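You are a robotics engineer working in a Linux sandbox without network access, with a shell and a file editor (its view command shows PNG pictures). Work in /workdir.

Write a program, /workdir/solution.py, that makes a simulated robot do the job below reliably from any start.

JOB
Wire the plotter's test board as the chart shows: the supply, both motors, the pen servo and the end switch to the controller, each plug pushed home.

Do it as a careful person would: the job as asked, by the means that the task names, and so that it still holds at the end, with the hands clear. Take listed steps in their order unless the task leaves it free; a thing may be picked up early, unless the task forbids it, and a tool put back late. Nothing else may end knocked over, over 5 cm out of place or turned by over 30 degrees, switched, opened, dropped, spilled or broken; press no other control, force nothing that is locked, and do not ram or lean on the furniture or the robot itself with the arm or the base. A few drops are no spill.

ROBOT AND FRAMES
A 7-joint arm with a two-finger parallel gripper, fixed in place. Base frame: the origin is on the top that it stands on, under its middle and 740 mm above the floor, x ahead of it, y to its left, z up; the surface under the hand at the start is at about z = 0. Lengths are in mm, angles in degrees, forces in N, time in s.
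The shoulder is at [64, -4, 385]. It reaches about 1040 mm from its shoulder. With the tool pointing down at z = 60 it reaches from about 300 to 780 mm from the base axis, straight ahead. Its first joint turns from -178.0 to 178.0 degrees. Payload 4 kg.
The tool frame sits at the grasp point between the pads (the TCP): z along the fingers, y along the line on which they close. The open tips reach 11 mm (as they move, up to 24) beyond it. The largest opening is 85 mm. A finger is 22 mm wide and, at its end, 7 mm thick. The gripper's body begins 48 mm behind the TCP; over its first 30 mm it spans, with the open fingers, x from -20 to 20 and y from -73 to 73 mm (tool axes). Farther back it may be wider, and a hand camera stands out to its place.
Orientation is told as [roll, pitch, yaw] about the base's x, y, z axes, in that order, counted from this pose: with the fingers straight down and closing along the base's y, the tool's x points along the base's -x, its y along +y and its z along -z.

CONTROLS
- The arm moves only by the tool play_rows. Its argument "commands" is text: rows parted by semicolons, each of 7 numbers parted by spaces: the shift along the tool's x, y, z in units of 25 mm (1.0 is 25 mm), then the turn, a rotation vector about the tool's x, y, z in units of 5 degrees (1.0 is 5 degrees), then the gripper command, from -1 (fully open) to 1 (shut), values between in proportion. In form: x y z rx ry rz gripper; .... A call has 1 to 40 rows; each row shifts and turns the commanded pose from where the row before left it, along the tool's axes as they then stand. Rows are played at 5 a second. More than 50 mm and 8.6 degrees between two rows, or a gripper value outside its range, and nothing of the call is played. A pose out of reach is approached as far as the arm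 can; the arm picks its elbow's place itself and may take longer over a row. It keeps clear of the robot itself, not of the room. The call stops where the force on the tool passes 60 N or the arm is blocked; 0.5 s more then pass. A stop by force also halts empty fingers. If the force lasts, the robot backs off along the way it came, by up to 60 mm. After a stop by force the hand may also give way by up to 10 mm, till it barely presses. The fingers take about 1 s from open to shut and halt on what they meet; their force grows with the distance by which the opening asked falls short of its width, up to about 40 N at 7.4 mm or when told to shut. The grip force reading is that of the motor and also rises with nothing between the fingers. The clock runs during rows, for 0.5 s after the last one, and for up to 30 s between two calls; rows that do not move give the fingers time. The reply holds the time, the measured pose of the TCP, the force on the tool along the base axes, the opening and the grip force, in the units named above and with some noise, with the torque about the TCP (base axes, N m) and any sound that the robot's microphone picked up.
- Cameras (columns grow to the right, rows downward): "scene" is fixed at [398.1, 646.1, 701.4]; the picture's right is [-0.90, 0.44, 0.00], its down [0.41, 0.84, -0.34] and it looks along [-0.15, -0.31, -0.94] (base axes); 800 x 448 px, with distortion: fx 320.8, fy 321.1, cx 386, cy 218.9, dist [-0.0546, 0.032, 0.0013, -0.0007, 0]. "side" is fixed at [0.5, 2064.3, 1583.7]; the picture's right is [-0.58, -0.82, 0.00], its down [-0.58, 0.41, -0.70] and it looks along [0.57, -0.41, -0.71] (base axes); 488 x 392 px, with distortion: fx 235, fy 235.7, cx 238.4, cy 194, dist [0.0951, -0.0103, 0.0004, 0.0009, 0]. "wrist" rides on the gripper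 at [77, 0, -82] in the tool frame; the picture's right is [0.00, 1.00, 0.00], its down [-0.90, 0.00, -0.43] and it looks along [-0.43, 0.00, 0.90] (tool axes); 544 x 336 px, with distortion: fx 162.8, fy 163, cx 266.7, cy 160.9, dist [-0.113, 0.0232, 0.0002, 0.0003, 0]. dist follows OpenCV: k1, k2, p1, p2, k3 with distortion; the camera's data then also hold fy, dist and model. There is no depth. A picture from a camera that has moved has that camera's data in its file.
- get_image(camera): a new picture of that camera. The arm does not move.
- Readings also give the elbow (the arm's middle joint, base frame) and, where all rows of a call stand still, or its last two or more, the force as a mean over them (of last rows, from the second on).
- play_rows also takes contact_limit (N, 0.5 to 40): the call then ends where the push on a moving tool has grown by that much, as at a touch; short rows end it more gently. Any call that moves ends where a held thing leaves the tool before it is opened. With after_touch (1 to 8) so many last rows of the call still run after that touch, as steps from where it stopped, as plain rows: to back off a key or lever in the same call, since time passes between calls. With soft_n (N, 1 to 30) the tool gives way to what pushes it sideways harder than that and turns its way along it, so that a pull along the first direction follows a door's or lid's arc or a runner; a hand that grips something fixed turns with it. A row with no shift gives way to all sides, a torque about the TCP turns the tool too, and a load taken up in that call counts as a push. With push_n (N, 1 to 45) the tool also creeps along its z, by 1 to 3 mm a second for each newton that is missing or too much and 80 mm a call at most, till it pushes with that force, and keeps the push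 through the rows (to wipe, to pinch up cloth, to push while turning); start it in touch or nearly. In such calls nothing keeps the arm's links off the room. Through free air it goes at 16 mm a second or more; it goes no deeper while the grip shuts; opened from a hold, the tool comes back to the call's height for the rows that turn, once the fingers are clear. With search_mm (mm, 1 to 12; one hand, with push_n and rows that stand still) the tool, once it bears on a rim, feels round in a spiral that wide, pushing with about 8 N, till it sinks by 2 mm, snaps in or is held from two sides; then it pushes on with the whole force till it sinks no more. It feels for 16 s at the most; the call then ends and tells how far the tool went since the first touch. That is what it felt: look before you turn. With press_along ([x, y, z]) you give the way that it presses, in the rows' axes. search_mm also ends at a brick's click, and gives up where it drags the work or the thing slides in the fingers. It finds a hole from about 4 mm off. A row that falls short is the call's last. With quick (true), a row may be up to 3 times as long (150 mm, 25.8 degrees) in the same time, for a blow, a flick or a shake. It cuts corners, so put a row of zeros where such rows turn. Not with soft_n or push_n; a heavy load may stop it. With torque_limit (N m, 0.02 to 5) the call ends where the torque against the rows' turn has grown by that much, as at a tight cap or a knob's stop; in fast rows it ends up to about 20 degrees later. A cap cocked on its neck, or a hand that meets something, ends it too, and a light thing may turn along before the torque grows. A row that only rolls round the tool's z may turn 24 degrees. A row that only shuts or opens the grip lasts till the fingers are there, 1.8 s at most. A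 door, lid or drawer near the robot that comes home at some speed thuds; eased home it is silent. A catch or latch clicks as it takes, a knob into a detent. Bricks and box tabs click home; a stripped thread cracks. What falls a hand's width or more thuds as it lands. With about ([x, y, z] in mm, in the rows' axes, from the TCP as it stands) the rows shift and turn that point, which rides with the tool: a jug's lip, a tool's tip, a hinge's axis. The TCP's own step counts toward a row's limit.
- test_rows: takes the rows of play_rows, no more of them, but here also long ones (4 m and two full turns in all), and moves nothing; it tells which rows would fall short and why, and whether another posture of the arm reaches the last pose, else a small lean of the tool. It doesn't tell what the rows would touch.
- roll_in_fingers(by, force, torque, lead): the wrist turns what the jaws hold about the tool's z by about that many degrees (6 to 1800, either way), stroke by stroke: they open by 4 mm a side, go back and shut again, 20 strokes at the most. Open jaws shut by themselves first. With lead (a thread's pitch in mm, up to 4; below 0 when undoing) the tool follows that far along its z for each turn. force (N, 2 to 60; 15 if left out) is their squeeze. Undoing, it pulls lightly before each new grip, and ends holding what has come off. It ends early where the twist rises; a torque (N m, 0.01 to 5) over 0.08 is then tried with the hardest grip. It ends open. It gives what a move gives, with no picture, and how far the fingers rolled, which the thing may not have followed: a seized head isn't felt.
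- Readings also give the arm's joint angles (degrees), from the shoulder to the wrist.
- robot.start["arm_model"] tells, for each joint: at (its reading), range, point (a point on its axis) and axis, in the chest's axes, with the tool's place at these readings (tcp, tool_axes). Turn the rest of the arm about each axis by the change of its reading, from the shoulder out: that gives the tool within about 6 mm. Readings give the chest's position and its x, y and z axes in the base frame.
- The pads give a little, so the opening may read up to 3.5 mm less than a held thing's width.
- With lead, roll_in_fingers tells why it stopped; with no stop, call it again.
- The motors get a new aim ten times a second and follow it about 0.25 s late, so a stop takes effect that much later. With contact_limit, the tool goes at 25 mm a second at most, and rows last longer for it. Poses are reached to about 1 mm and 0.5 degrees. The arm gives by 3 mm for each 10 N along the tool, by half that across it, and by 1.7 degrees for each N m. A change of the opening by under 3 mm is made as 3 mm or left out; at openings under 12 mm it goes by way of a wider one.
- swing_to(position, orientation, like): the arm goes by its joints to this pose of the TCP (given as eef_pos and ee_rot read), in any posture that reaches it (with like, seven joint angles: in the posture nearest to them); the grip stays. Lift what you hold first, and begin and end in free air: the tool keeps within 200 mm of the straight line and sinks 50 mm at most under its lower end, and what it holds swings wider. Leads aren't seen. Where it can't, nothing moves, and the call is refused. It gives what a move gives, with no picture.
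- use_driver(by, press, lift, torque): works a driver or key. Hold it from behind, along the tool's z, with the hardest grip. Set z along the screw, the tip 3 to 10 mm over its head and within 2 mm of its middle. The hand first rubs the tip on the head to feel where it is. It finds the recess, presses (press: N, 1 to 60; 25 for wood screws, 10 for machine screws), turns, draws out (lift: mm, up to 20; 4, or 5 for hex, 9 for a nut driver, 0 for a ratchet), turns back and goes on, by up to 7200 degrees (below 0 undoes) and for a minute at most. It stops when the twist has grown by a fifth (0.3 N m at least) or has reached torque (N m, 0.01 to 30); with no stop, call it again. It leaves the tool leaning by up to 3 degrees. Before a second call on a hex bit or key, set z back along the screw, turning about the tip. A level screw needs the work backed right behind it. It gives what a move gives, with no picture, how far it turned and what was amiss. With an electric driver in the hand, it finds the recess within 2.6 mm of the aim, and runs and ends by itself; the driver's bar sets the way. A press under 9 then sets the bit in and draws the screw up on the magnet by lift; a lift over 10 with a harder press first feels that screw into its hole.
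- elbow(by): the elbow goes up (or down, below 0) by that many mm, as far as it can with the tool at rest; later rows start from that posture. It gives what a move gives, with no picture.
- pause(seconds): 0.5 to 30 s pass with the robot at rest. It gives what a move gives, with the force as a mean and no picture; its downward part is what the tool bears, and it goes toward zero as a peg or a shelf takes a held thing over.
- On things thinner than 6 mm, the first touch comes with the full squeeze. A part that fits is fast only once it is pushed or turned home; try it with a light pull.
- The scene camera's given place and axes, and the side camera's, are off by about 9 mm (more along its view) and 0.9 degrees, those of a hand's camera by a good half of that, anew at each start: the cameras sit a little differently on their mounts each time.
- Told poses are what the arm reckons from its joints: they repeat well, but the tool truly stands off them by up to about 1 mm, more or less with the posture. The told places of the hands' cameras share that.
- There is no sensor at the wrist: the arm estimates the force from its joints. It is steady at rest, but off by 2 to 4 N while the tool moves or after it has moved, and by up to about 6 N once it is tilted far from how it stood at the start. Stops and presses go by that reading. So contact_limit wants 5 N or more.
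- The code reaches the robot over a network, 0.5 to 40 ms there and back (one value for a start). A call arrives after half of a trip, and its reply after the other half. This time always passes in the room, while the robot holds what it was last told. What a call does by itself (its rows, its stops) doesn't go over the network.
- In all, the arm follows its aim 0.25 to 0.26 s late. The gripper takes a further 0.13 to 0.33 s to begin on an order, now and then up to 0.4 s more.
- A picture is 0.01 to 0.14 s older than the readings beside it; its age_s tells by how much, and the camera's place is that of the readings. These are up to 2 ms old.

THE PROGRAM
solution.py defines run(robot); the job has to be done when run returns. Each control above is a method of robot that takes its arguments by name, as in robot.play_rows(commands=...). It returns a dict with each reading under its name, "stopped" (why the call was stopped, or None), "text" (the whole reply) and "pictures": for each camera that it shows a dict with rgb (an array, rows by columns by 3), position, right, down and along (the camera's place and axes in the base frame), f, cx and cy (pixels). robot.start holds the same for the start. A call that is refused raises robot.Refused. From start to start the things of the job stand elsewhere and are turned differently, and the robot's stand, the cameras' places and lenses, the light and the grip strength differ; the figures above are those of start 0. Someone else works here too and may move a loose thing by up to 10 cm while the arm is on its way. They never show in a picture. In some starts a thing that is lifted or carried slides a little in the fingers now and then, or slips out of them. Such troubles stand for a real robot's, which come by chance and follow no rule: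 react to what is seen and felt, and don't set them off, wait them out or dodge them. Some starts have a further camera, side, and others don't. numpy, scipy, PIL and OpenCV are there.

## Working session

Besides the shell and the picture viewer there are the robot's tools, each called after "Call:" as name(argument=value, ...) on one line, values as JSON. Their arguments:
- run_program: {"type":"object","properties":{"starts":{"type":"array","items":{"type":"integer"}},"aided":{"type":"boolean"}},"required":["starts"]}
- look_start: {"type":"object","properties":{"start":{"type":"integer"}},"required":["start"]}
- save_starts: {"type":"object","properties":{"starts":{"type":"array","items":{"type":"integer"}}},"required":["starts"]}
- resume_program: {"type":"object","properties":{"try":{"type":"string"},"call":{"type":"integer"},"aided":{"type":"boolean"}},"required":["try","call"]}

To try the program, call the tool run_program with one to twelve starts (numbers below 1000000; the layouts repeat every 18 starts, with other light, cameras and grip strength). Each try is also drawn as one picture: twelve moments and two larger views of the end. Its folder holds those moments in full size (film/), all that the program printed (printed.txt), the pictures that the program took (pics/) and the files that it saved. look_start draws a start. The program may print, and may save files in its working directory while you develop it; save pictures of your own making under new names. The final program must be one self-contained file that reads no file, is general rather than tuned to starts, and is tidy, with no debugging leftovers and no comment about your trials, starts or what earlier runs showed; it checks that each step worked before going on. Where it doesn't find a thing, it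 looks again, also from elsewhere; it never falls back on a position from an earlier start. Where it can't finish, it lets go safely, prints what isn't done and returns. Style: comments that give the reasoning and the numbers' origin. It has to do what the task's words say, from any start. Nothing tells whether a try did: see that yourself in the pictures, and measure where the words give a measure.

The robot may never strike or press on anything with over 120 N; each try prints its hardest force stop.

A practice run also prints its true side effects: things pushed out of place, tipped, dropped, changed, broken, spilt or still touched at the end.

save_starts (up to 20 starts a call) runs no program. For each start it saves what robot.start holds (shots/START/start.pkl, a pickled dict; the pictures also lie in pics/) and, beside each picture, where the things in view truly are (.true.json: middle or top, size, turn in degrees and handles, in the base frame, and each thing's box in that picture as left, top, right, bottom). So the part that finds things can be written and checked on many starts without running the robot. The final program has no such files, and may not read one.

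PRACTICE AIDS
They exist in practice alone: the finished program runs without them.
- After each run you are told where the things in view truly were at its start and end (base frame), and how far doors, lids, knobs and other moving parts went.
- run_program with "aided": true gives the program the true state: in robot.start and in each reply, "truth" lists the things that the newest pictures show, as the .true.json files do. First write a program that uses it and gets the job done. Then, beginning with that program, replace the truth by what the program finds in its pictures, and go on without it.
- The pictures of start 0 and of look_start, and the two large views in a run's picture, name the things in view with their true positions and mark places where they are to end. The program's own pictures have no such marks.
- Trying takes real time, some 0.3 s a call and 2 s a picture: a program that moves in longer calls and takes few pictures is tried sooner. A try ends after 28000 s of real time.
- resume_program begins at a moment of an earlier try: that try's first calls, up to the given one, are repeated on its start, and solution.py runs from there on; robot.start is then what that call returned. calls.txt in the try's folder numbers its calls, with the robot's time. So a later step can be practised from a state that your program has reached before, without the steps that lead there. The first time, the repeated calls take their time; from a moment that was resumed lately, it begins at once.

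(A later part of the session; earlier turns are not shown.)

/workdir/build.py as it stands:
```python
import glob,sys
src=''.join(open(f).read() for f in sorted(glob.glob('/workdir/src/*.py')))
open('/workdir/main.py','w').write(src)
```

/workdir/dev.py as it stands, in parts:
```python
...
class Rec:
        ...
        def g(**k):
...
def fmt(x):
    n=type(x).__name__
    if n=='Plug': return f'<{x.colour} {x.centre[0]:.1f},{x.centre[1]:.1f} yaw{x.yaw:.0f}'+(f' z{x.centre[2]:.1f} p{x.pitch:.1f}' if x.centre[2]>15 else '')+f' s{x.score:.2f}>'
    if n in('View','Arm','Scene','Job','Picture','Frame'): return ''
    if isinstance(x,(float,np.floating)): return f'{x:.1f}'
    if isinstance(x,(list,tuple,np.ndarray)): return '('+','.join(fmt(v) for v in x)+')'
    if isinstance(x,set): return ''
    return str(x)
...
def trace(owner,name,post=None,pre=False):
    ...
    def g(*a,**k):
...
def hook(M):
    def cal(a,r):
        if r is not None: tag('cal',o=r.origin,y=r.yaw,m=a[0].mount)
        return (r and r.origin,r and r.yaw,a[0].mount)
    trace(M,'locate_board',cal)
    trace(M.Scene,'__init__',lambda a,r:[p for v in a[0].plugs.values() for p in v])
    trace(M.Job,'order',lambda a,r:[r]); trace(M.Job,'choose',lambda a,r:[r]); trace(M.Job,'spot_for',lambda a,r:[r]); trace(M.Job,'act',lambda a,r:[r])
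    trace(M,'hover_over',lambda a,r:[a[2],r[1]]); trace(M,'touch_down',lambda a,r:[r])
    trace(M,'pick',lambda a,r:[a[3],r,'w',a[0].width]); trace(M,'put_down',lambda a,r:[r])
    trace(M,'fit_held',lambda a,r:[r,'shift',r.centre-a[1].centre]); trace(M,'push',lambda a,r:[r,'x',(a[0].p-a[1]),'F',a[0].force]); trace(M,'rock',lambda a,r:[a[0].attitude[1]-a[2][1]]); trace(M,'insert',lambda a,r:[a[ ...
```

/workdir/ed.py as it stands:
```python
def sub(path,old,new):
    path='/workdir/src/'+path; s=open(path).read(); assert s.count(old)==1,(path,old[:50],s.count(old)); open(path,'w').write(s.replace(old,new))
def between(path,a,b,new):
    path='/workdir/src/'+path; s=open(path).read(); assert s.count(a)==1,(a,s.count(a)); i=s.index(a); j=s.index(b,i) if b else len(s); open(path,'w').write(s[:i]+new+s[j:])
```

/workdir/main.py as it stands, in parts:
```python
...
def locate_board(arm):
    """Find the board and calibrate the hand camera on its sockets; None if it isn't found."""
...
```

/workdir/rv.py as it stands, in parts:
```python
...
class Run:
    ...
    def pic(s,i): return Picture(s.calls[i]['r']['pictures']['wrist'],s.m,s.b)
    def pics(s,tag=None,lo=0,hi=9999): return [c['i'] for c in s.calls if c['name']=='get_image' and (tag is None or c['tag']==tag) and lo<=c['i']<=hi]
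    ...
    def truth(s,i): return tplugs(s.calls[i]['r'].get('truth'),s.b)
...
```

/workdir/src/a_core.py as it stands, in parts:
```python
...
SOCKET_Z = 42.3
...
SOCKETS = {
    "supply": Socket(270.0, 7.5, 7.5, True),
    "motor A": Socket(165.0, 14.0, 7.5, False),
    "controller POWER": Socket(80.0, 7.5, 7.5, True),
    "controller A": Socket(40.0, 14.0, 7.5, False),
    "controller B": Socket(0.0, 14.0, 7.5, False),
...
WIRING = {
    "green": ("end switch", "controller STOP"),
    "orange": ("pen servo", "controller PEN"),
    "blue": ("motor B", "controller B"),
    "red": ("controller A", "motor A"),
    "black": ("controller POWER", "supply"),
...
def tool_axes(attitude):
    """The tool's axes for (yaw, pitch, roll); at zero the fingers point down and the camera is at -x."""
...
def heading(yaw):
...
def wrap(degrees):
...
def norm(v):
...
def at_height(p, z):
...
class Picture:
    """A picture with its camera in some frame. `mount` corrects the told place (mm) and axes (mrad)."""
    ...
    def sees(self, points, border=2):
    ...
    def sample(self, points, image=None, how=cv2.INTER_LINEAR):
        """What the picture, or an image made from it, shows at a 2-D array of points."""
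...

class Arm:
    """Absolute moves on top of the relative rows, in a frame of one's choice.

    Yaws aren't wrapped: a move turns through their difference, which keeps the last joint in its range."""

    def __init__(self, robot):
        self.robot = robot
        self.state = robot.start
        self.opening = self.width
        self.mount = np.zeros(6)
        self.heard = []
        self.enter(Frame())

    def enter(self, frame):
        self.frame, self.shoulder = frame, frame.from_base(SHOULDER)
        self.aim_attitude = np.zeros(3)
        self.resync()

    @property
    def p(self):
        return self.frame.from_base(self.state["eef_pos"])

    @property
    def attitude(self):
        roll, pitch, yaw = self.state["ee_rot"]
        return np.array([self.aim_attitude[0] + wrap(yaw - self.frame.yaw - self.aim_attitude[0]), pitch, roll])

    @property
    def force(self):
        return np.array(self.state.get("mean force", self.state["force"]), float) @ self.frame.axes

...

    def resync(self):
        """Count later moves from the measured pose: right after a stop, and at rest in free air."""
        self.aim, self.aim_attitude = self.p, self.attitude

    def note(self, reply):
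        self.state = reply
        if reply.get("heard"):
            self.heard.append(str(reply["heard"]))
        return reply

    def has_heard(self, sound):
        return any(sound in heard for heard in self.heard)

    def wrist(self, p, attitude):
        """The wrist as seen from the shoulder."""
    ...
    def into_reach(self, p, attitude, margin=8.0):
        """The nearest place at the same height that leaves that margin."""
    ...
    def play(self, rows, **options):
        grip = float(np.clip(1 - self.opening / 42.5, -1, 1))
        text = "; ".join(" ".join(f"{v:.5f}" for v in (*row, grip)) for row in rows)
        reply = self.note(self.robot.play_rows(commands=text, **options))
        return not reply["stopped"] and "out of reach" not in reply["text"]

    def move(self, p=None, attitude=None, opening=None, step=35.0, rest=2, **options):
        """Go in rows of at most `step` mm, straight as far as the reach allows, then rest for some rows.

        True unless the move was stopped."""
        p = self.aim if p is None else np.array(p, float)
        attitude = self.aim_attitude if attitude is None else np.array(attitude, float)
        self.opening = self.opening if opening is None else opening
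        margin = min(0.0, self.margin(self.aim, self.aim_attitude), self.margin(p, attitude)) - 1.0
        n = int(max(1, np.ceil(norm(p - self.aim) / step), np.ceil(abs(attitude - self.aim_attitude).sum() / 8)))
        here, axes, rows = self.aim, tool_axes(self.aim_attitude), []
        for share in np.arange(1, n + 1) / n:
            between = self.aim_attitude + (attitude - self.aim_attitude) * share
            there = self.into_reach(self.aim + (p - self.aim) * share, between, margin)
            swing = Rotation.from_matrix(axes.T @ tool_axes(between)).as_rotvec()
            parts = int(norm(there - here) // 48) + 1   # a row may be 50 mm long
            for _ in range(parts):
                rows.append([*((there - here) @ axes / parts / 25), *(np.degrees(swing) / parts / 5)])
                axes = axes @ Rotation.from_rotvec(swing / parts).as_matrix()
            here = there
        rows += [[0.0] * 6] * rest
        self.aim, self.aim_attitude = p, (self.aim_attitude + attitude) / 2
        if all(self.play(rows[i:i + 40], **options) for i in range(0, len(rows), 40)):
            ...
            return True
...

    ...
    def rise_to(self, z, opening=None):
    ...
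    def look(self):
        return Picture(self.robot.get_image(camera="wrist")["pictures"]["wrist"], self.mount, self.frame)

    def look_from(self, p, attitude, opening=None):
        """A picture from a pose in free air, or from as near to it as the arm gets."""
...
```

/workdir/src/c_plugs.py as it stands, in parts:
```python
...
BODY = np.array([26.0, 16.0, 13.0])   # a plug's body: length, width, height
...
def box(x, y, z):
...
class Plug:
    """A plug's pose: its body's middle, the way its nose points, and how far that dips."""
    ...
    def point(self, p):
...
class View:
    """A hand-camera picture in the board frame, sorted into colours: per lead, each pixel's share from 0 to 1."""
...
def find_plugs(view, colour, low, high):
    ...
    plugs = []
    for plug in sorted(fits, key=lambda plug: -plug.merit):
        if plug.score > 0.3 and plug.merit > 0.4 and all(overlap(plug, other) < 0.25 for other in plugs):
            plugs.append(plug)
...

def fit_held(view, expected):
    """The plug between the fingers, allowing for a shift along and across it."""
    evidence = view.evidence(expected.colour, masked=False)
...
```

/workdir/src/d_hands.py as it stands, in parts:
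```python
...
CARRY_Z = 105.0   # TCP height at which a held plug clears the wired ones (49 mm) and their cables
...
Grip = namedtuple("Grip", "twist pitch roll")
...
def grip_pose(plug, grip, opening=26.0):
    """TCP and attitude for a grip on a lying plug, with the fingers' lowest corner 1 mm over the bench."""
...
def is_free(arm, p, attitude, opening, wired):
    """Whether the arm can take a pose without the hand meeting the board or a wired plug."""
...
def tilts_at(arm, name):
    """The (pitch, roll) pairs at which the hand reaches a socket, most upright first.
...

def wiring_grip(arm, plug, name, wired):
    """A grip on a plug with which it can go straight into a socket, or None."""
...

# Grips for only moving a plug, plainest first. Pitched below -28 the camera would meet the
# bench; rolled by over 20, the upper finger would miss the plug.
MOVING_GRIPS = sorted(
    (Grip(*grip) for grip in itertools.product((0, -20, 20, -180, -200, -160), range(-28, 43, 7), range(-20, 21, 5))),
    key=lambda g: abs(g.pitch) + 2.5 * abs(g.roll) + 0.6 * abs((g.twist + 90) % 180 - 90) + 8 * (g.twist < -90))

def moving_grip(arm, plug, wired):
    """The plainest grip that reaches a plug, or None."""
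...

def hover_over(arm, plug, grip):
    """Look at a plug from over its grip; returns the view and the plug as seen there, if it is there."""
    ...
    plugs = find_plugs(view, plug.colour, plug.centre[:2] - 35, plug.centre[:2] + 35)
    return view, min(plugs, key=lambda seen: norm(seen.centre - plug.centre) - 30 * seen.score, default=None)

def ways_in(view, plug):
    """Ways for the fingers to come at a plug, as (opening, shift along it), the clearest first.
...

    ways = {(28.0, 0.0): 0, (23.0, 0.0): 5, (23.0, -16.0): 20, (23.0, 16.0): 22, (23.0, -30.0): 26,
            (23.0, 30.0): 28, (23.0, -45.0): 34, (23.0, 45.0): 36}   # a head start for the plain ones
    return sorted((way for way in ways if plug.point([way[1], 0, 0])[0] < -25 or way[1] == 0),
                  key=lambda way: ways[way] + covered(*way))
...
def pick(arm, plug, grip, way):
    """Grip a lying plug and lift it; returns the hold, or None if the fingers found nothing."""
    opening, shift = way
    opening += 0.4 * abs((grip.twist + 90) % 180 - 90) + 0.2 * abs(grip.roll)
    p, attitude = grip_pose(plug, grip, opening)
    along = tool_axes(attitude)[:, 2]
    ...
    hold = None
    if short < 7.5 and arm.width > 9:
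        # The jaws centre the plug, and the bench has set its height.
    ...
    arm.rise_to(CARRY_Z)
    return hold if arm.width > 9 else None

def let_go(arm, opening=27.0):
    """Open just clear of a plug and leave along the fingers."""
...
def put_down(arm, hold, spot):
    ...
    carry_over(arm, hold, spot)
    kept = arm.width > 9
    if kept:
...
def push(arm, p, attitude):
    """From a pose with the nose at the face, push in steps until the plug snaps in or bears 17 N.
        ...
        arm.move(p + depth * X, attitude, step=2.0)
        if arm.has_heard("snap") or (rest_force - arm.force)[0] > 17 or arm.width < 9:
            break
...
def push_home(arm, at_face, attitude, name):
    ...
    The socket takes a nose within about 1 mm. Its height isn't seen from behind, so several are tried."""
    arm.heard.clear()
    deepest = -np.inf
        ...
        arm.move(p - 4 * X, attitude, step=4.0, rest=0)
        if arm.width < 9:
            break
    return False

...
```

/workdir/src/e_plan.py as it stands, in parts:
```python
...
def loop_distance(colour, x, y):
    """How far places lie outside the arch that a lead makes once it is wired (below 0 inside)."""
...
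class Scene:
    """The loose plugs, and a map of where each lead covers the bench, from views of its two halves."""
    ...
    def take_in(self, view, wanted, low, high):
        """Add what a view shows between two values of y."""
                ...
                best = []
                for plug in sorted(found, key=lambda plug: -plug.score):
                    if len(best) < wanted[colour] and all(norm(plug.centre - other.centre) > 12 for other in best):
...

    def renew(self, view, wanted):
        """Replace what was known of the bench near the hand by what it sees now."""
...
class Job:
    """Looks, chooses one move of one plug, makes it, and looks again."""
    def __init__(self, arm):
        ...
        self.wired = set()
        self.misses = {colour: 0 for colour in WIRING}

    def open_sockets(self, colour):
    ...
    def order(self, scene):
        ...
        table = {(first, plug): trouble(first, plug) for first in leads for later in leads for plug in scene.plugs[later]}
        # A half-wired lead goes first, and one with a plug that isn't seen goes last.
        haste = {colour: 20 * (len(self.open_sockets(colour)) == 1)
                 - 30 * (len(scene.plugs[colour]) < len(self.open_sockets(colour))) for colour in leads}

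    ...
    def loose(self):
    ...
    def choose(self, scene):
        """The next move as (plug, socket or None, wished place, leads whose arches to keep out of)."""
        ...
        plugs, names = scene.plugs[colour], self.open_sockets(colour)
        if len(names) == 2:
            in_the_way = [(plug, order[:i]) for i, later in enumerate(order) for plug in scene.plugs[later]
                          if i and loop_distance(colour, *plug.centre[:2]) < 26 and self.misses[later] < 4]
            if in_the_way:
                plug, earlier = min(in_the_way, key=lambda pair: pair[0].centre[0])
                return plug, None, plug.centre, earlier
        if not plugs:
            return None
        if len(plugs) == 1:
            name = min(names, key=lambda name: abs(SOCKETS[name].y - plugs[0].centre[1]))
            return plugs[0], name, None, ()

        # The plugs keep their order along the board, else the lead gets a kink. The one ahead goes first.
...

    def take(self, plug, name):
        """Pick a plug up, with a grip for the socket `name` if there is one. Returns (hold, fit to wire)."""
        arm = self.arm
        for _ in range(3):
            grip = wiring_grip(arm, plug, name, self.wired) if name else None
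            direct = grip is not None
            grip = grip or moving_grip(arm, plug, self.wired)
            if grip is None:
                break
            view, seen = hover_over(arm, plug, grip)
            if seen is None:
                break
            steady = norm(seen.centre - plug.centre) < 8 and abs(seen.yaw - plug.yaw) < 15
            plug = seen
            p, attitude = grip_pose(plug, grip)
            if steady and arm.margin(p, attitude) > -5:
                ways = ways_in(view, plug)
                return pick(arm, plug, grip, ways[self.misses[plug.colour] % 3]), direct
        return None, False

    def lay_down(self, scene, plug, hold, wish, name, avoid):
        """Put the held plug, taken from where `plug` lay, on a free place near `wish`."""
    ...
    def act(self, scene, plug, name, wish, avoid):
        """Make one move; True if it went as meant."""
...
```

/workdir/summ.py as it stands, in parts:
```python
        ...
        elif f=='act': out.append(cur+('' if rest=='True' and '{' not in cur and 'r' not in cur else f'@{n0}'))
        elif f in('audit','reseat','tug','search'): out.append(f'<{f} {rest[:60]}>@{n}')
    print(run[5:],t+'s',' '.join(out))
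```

View /workdir/v/a.png

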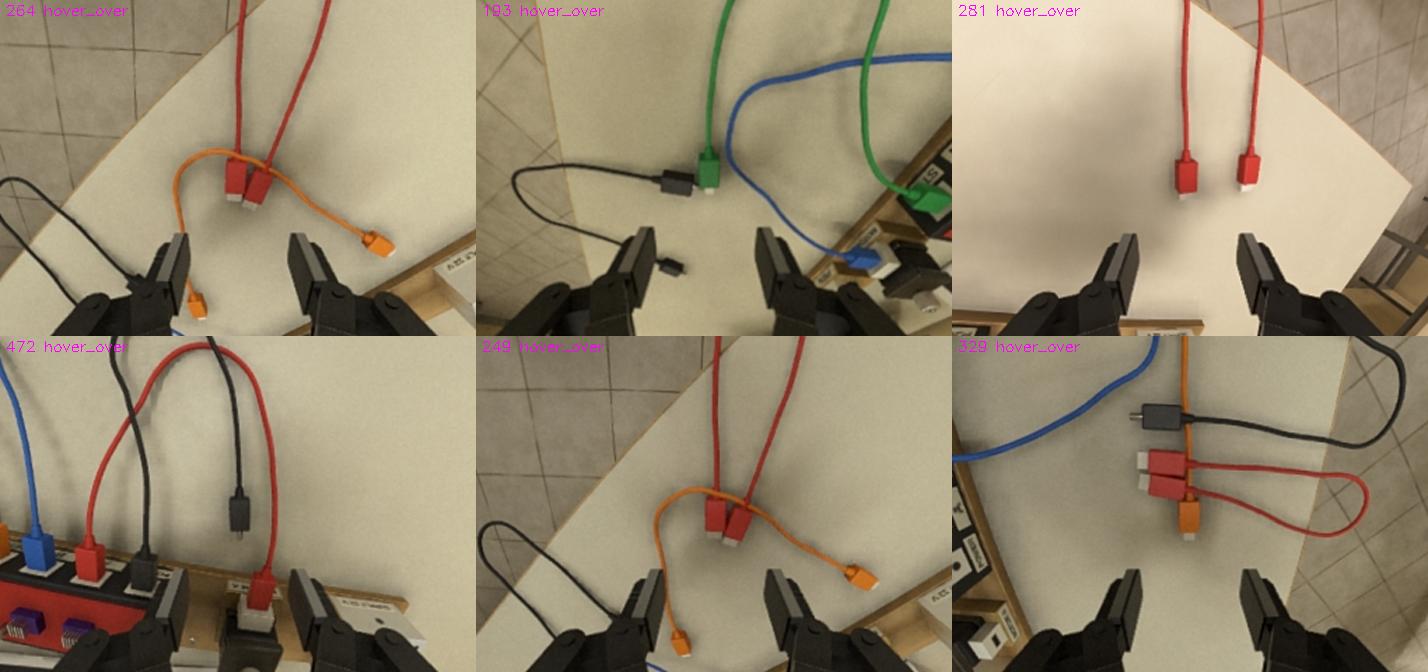

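```bash
cd /workdir && python3 - <<'EOF'
from ed import *
# ---- core
sub('a_core.py','''class Arm:
    """Absolute''','''class Blocked(Exception):
    """A move that was meant to be free ran into something."""


class Arm:
    """Absolute''')
sub('a_core.py','self.heard = []','self.heard = set()')
sub('a_core.py','''        if reply.get("heard"):
            self.heard.append(str(reply["heard"]))
''','''        self.heard |= {sound for sound in ("snap", "pop") if sound in str(reply.get("heard"))}
''')
sub('a_core.py','''    def has_heard(self, sound):
        return any(sound in heard for heard in self.heard)

''','')
sub('a_core.py','''    def resync(self):''','''    @property
    def holding(self):
        return self.opening == 0 and self.width > 9   # a plug is 13 mm at its thinnest, a cable 4

    def resync(self):''')
between('a_core.py','        reply = self.note(self.robot.play_rows(commands=text, **options))','    def move(','''        held = self.holding
        reply = self.note(self.robot.play_rows(commands=text, **options))
        if reply["stopped"] and not options and not (held and "left" in reply["stopped"]):
            self.resync()
            raise Blocked(reply["stopped"])
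        return not reply["stopped"] and "out of reach" not in reply["text"]

''')
sub('a_core.py','''        return Picture(self.robot.get_image(camera="wrist")["pictures"]["wrist"], self.mount, self.frame)''','''        return Picture(self.robot.get_image(camera="wrist")["pictures"]["wrist"], self.mount, self.frame)''')
s=open('src/d_hands.py').read().replace('arm.has_heard("snap")','"snap" in arm.heard').replace('not "snap" in arm.heard','"snap" not in arm.heard').replace('arm.heard.clear()','arm.heard.discard("snap")')
open('src/d_hands.py','w').write(s)
# ---- seeing
sub('c_plugs.py','plug.score > 0.3 and plug.merit > 0.4','plug.score > 0.3 and plug.merit > 0.5')
sub('c_plugs.py','''def fit_held(view, expected):
    """The plug between the fingers, allowing''','''def fit_raised(view, expected):
    """A plug in the fingers or in a socket, allowing''')
sub('d_hands.py','fit_held(','fit_raised(')
# ---- hands
between('d_hands.py','def wiring_grip(','# Grips for only moving','')
between('d_hands.py','def moving_grip(','def hover_over(','''def choose_grip(arm, plug, name, wired, shift=0.0):
    """The plainest grip that reaches a plug, coming from `shift` mm along it, and whether it can go
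    straight on into the socket `name`. (None, False) if there is none."""
    pitches = dict.fromkeys(pitch for pitch, _ in tilts_at(arm, name)) if name else ()
    # Jaws that close 20 degrees askew turn the plug square to them.
    wiring = [Grip(twist, pitch, 0) for twist in (0, -20, 20) for pitch in pitches]
    for i, grip in enumerate(wiring + MOVING_GRIPS):
        p, attitude = grip_pose(plug, grip)
        if all(is_free(arm, p + by * heading(plug.yaw), attitude, 30.0, wired) for by in {0.0, shift}):
            return grip, i < len(wiring)
    return None, False


''')
sub('d_hands.py','- 30 * seen.score','- 50 * seen.merit')
between('d_hands.py','    ways = {(28.0, 0.0)','    return sorted((way','''    # A head start for the plain ways. From behind, the tail's taper guides the fingers; from the front
    # they tend to push the plug away along with what lies beside it.
    ways = {(28.0, 0.0): 0, (23.0, 0.0): 5, (23.0, -16.0): 20, (23.0, -30.0): 26, (23.0, -45.0): 34,
            (23.0, 16.0): 45, (23.0, 30.0): 70}
''')
sub('d_hands.py','''    opening += 0.4 * abs((grip.twist + 90) % 180 - 90) + 0.2 * abs(grip.roll)
''','''    # Rolled jaws come in narrow, which lets the upper finger reach lower.
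    opening = (23.0 if abs(grip.roll) > 10 else opening) + 0.4 * abs((grip.twist + 90) % 180 - 90)
''')
s=open('src/d_hands.py').read()
s=s.replace('if short < 7.5 and arm.width > 9:','if arm.holding:').replace('return hold if arm.width > 9 else None','return hold if arm.holding else None').replace('kept = arm.width > 9','kept = arm.holding').replace('arm.width < 9','not arm.holding')
s+='''

def push_again(arm, plug, name):
    """Take a plug that sticks out of its socket and push it home."""
    pitch, roll = tilts_at(arm, name)[0]
    attitude = np.array([0.0, pitch, roll])
    along = tool_axes(attitude)[:, 2]
    p = plug.centre - 3 * X - 18 * along
    arm.rise_to(CARRY_Z)
    arm.move(arm.into_reach(at_height(p - 45 * along, CARRY_Z), attitude, 0), attitude, 27.0)
    arm.resync()
    if arm.move(p, attitude, step=4, contact_limit=8):
        arm.move(opening=0.0, rest=5)
        arm.heard.discard("snap")
        push(arm, p - (plug.centre[0] + 21) * X, attitude)
        arm.move(arm.aim - (arm.aim - arm.p)[0] * X, step=4.0)
    let_go(arm)
'''
open('src/d_hands.py','w').write(s)
# ---- plan
sub('e_plan.py','sorted(found, key=lambda plug: -plug.score)','sorted(found, key=lambda plug: -plug.merit)')
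sub('e_plan.py','''    def renew(self''','''    def lacks(self, wanted):
        """The colours with a plug that wasn't seen, or not clearly."""
        return [colour for colour in WIRING if sum(plug.merit > 0.7 for plug in self.plugs[colour]) < wanted[colour]]

    def search(self, arm, wanted):
        """Look again for what is lacking, from lower down, along the back of the bench and along the board."""
        ys = np.linspace(-300, 300, 4) * np.sign(arm.aim[1] + 0.1)
        for x, y in [(-150, y) for y in ys[::-1]] + [(-50, y) for y in ys]:
            lacking = self.lacks(wanted)
            if lacking:
                view = View(arm.look_from([x, y, 150], [0, 0, 0], 85.0), 85.0)
                y = view.picture.place[1]
                self.take_in(view, {colour: wanted[colour] * (colour in lacking) for colour in WIRING}, y - 160, y + 160)

    def renew(self''')
sub('e_plan.py','''        self.misses = {colour: 0 for colour in WIRING}
''','''        self.misses = {colour: 0 for colour in WIRING}    # failed moves since the last good one
        self.shifts = {colour: 0 for colour in WIRING}    # how often a lead was moved out of another's way
''')
sub('e_plan.py','''        # A half-wired lead goes first, and one with a plug that isn't seen goes last.
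        haste = {colour: 20 * (len(self.open_sockets(colour)) == 1)
''','''        # A half-wired lead goes first; one with a plug that isn't seen, or that keeps failing, goes last.
        haste = {colour: 20 * (len(self.open_sockets(colour)) == 1) - 25 * (self.misses[colour] // 4)
''')
sub('e_plan.py','''                          if i and loop_distance(colour, *plug.centre[:2]) < 26 and self.misses[later] < 4]
            if in_the_way:
                plug, earlier = min(in_the_way, key=lambda pair: pair[0].centre[0])
''','''                          if i and self.misses[later] < 4 and loop_distance(colour, *plug.centre[:2]) < room[later]]
            if in_the_way:
                plug, earlier = min(in_the_way, key=lambda pair: pair[0].centre[0])
                self.shifts[plug.colour] += 1
''')
sub('e_plan.py','''        if len(names) == 2:
            in_the_way''','''        if len(names) == 2:
            # A lead that keeps springing back is let off with less and less room.
            room = {later: 26 - 7 * max(self.shifts[later] - 1, 0) for later in order}
            in_the_way''')
sub('e_plan.py','''        if len(plugs) == 1:
            name = min(names, key=lambda name: abs(SOCKETS[name].y - plugs[0].centre[1]))
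            return plugs[0], name, None, ()
''','''        if len(names) == 1:
            return plugs[0], names[0], None, ()
        if len(plugs) == 1:   # moving it along the bench draws its hidden mate into view
            y = plugs[0].centre[1]
            return plugs[0], None, (-120.0, y + 130 * np.sign(SOCKETS[names[0]].y - y + 0.1)), ()
''')
between('e_plan.py','    def take(self','    def lay_down(','''    def take(self, plug, name):
        """Pick a plug up, with a grip for the socket `name` if there is one. Returns (hold, fit to wire)."""
        arm = self.arm
        for _ in range(3):
            grip, _ = choose_grip(arm, plug, name, self.wired)
            view, seen = hover_over(arm, plug, grip) if grip else (None, None)
            if seen is None:
                return None, False
            plug, before = seen, plug
            if norm(plug.centre - before.centre) < 8 and abs(wrap(plug.yaw - before.yaw)) < 15:
                break
        ways = ways_in(view, plug)
        first = self.misses[plug.colour] % 3   # after a miss, another way gets its turn
        for way in ways[first:] + ways[:first]:
            grip, direct = choose_grip(arm, plug, name, self.wired, way[1])
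            if grip:
                return pick(arm, plug, grip, way), direct
        return None, False

''')
between('e_plan.py','        if arm.width < 9:\n            return False\n        return self.lay_down',None,'''        if not arm.holding:
            return False
        return self.lay_down(scene, plug, hold, (-110.0, SOCKETS[name].y) if name else wish, name, avoid) and not direct

    def seated_plugs(self):
        """The plugs that are seen at the sockets thought to be wired, each from the nearest of four views."""
        arm, seen = self.arm, {}
        arm.rise_to(CARRY_Z)
        for y in np.linspace(-240, 210, 4)[::1 if arm.aim[1] < 0 else -1]:
            names = [name for name in self.wired if -76 < SOCKETS[name].y - y <= 75]
            view = View(arm.look_from([-20, y, 150], [0, 0, 0], 85.0), 85.0) if names else None
            for name in names:
                colour = next(colour for colour in WIRING if name in WIRING[colour])
                seen[name] = fit_raised(view, Plug(colour, [-BODY[0] / 2, SOCKETS[name].y, SOCKET_Z], 0))
        return seen

    def audit(self):
        """Check by eye that the wired plugs are still home; push those that stick out, and forget those that are gone."""
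        self.arm.heard.discard("pop")
        for name, plug in self.seated_plugs().items():
            if plug.score < 0.2:
                self.wired.remove(name)
            elif plug.centre[0] < -BODY[0] / 2 - 2.5:
                push_again(self.arm, plug, name)

    def free_hand(self):
        """After a blocked move: rise, and lower a plug that is still held to the bench."""
        arm = self.arm
        arm.rise_to(CARRY_Z + 30)
        if arm.holding:
            attitude = [arm.aim_attitude[0], 0, 0]
            arm.move(arm.into_reach(np.array([-150, arm.aim[1], 70]), attitude), attitude)
            arm.move(at_height(arm.aim, 24), step=4, contact_limit=6)
        let_go(arm)

    def work(self):
        for _ in range(60):   # an undisturbed job takes 15 to 25 moves
            if "pop" in self.arm.heard or len(self.wired) == len(SOCKETS):
                self.audit()
            if len(self.wired) == len(SOCKETS):
                return
            scene = Scene(self.arm, self.loose())
            scene.search(self.arm, self.loose())
            move = self.choose(scene)
            if move is None or self.misses[move[0].colour] >= 12:
                return
            try:
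                went_well = self.act(scene, *move)
            except Blocked:
                went_well = False
                self.free_hand()
            self.misses[move[0].colour] = 0 if went_well else self.misses[move[0].colour] + 1


def run(robot):
    arm, job = Arm(robot), None
    try:
        board = locate_board(arm)
        if board is None:
            print("Not done: the test board wasn't found, so nothing is wired.")
            return
        arm.enter(board)
        job = Job(arm)
        job.work()
        arm.rise_to(CARRY_Z)
        arm.look_from([-150, 0, 220], [0, 0, 0], 85.0)
    except (Blocked, robot.Refused) as trouble:
        print(f"The arm couldn't go on: {trouble}")
        arm.resync()
        arm.move(opening=27.0 if arm.holding else arm.width, rest=4)
    left = [name for name in SOCKETS if job is None or name not in job.wired]
    print("Not done: no plug is home in " + ", ".join(left) + "." if left else "All ten plugs are home.")
''')
s=open('dev.py').read()
s=s.replace("trace(M,'fit_held',","trace(M.Job,'seated_plugs',lambda a,r:[[(p.centre[0]+13,p.score*10) for p in r.values()]]); trace(M,'push_again',lambda a,r:[a[2]]); trace(M.Job,'free_hand',lambda a,r:[]); trace(M.Scene,'search',lambda a,r:[a[0].lacks(a[2])]); trace(M,'fit_raised',")
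s=s.replace("f' s{x.score:.2f}>'","f' s{x.score:.2f} m{x.merit:.2f}>'")
open('dev.py','w').write(s)
s=open('summ.py').read()
s=s.replace("elif f in('audit','reseat','tug','search'): out.append(f'<{f} {rest[:60]}>@{n}')","elif f in('push_again','free_hand','tug') or f=='search' and rest!='()': out.append(f'<{f} {rest[:30]}>@{n}')\n        elif f=='seated_plugs':\n            v=eval(rest[:-1]+',)'); out.append(f'seat x{min(a for a,b in v)}..{max(a for a,b in v)} s{min(b for a,b in v)}')")
open('summ.py','w').write(s)
EOF
python3 build.py; python3 -c "
from rv import *
import collections
D=collections.defaultdict(list)
for run in ['012_start0','012_start2','012_start7','012_start11','012_start15','012_start3']:
    R=Run(run)
    for i in R.pics('hover_over')+R.pics('__init__')[-8:]:
        p=R.pic(i); v=View(p,56. if R.calls[i]['tag']=='hover_over' else 85.); T=R.truth(i)
        for c in WIRING:
            for n in WIRING[c]:
                e=Plug(c,[-13,SOCKETS[n].y,SOCKET_Z],0); pts=e.point(box((-24,13),(-9,9),(-7,7)))[None]
                if abs(p.place[1]-e.centre[1])<110 and p.sees(pts,8).all() and not p.sample(pts,v.hand).any():
                    there=any(norm(g.centre-e.centre)<4 for g in T); f=fit_raised(v,e); D[n,there].append((f.centre[0]+13,f.score,f.edge))
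for k in sorted(D): a=np.array(D[k]); print(k,len(a),a.min(0).round(2),a.max(0).round(2))
"
```

```text
('controller A', False) 2 [ 0. -1.  0.] [ 0. -1.  0.]
('controller A', True) 5 [-0.6   0.93  0.81] [1.2  0.95 0.85]
('controller B', False) 1 [ 0. -1. -0.] [ 0. -1. -0.]
('controller B', True) 4 [0.   0.92 0.82] [0.6  0.95 0.87]
('controller PEN', False) 7 [-14.4   -0.98  -0.05] [ 4.2  -0.59  0.13]
('controller PEN', True) 15 [-1.2   0.94  0.49] [2.   0.98 0.61]
('controller POWER', False) 14 [-4.8  -0.59  0.  ] [ 2.6  -0.16  0.15]
('controller POWER', True) 8 [-2.    0.79  0.55] [1.4  0.92 0.75]
('controller STOP', False) 4 [ 0. -1.  0.] [ 0. -1.  0.]
('controller STOP', True) 42 [-1.    0.7   0.83] [2.4  0.94 0.9 ]
('end switch', False) 1 [ 0. -1.  0.] [ 0. -1.  0.]
('end switch', True) 1 [0.8  0.88 0.87] [0.8  0.88 0.87]
('motor A', False) 9 [ 0. -1.  0.] [ 0.   -0.99  0.  ]
('motor A', True) 23 [-1.6   0.85  0.81] [1.6  0.95 0.89]
('motor B', False) 17 [ 0. -1. -0.] [ 0.   -0.99  0.  ]
('motor B', True) 25 [-0.2   0.79  0.84] [2.   0.92 0.9 ]
('pen servo', False) 6 [-13.2   -0.64   0.06] [-1.6   0.04  0.08]
('pen servo', True) 27 [-0.4   0.89  0.48] [2.   0.97 0.64]
('supply', False) 3 [-3.4  -0.82  0.06] [-3.2  -0.69  0.21]
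('supply', True) 1 [-0.6   0.91  0.62] [-0.6   0.91  0.62]
```

```bash
cd /workdir && python3 - <<'EOF'
from ed import *
sub('a_core.py','''        held = self.holding
''','')
sub('a_core.py',''' and not options and not (held and "left" in reply["stopped"]):''',''' and not options:''')
sub('a_core.py','"""A move that was meant to be free ran into something."""','"""A move that was meant to be free was cut short: by an obstacle, or because the plug fell from the hand."""')
sub('e_plan.py','plug.score < 0.2:','plug.score < 0.35:   # seated plugs score over 0.7, empty sockets under 0.1')
sub('e_plan.py','-BODY[0] / 2 - 2.5','-BODY[0] / 2 - 3')
EOF
python3 build.py; python3 -c "import main"
```

```text
(no output)
```

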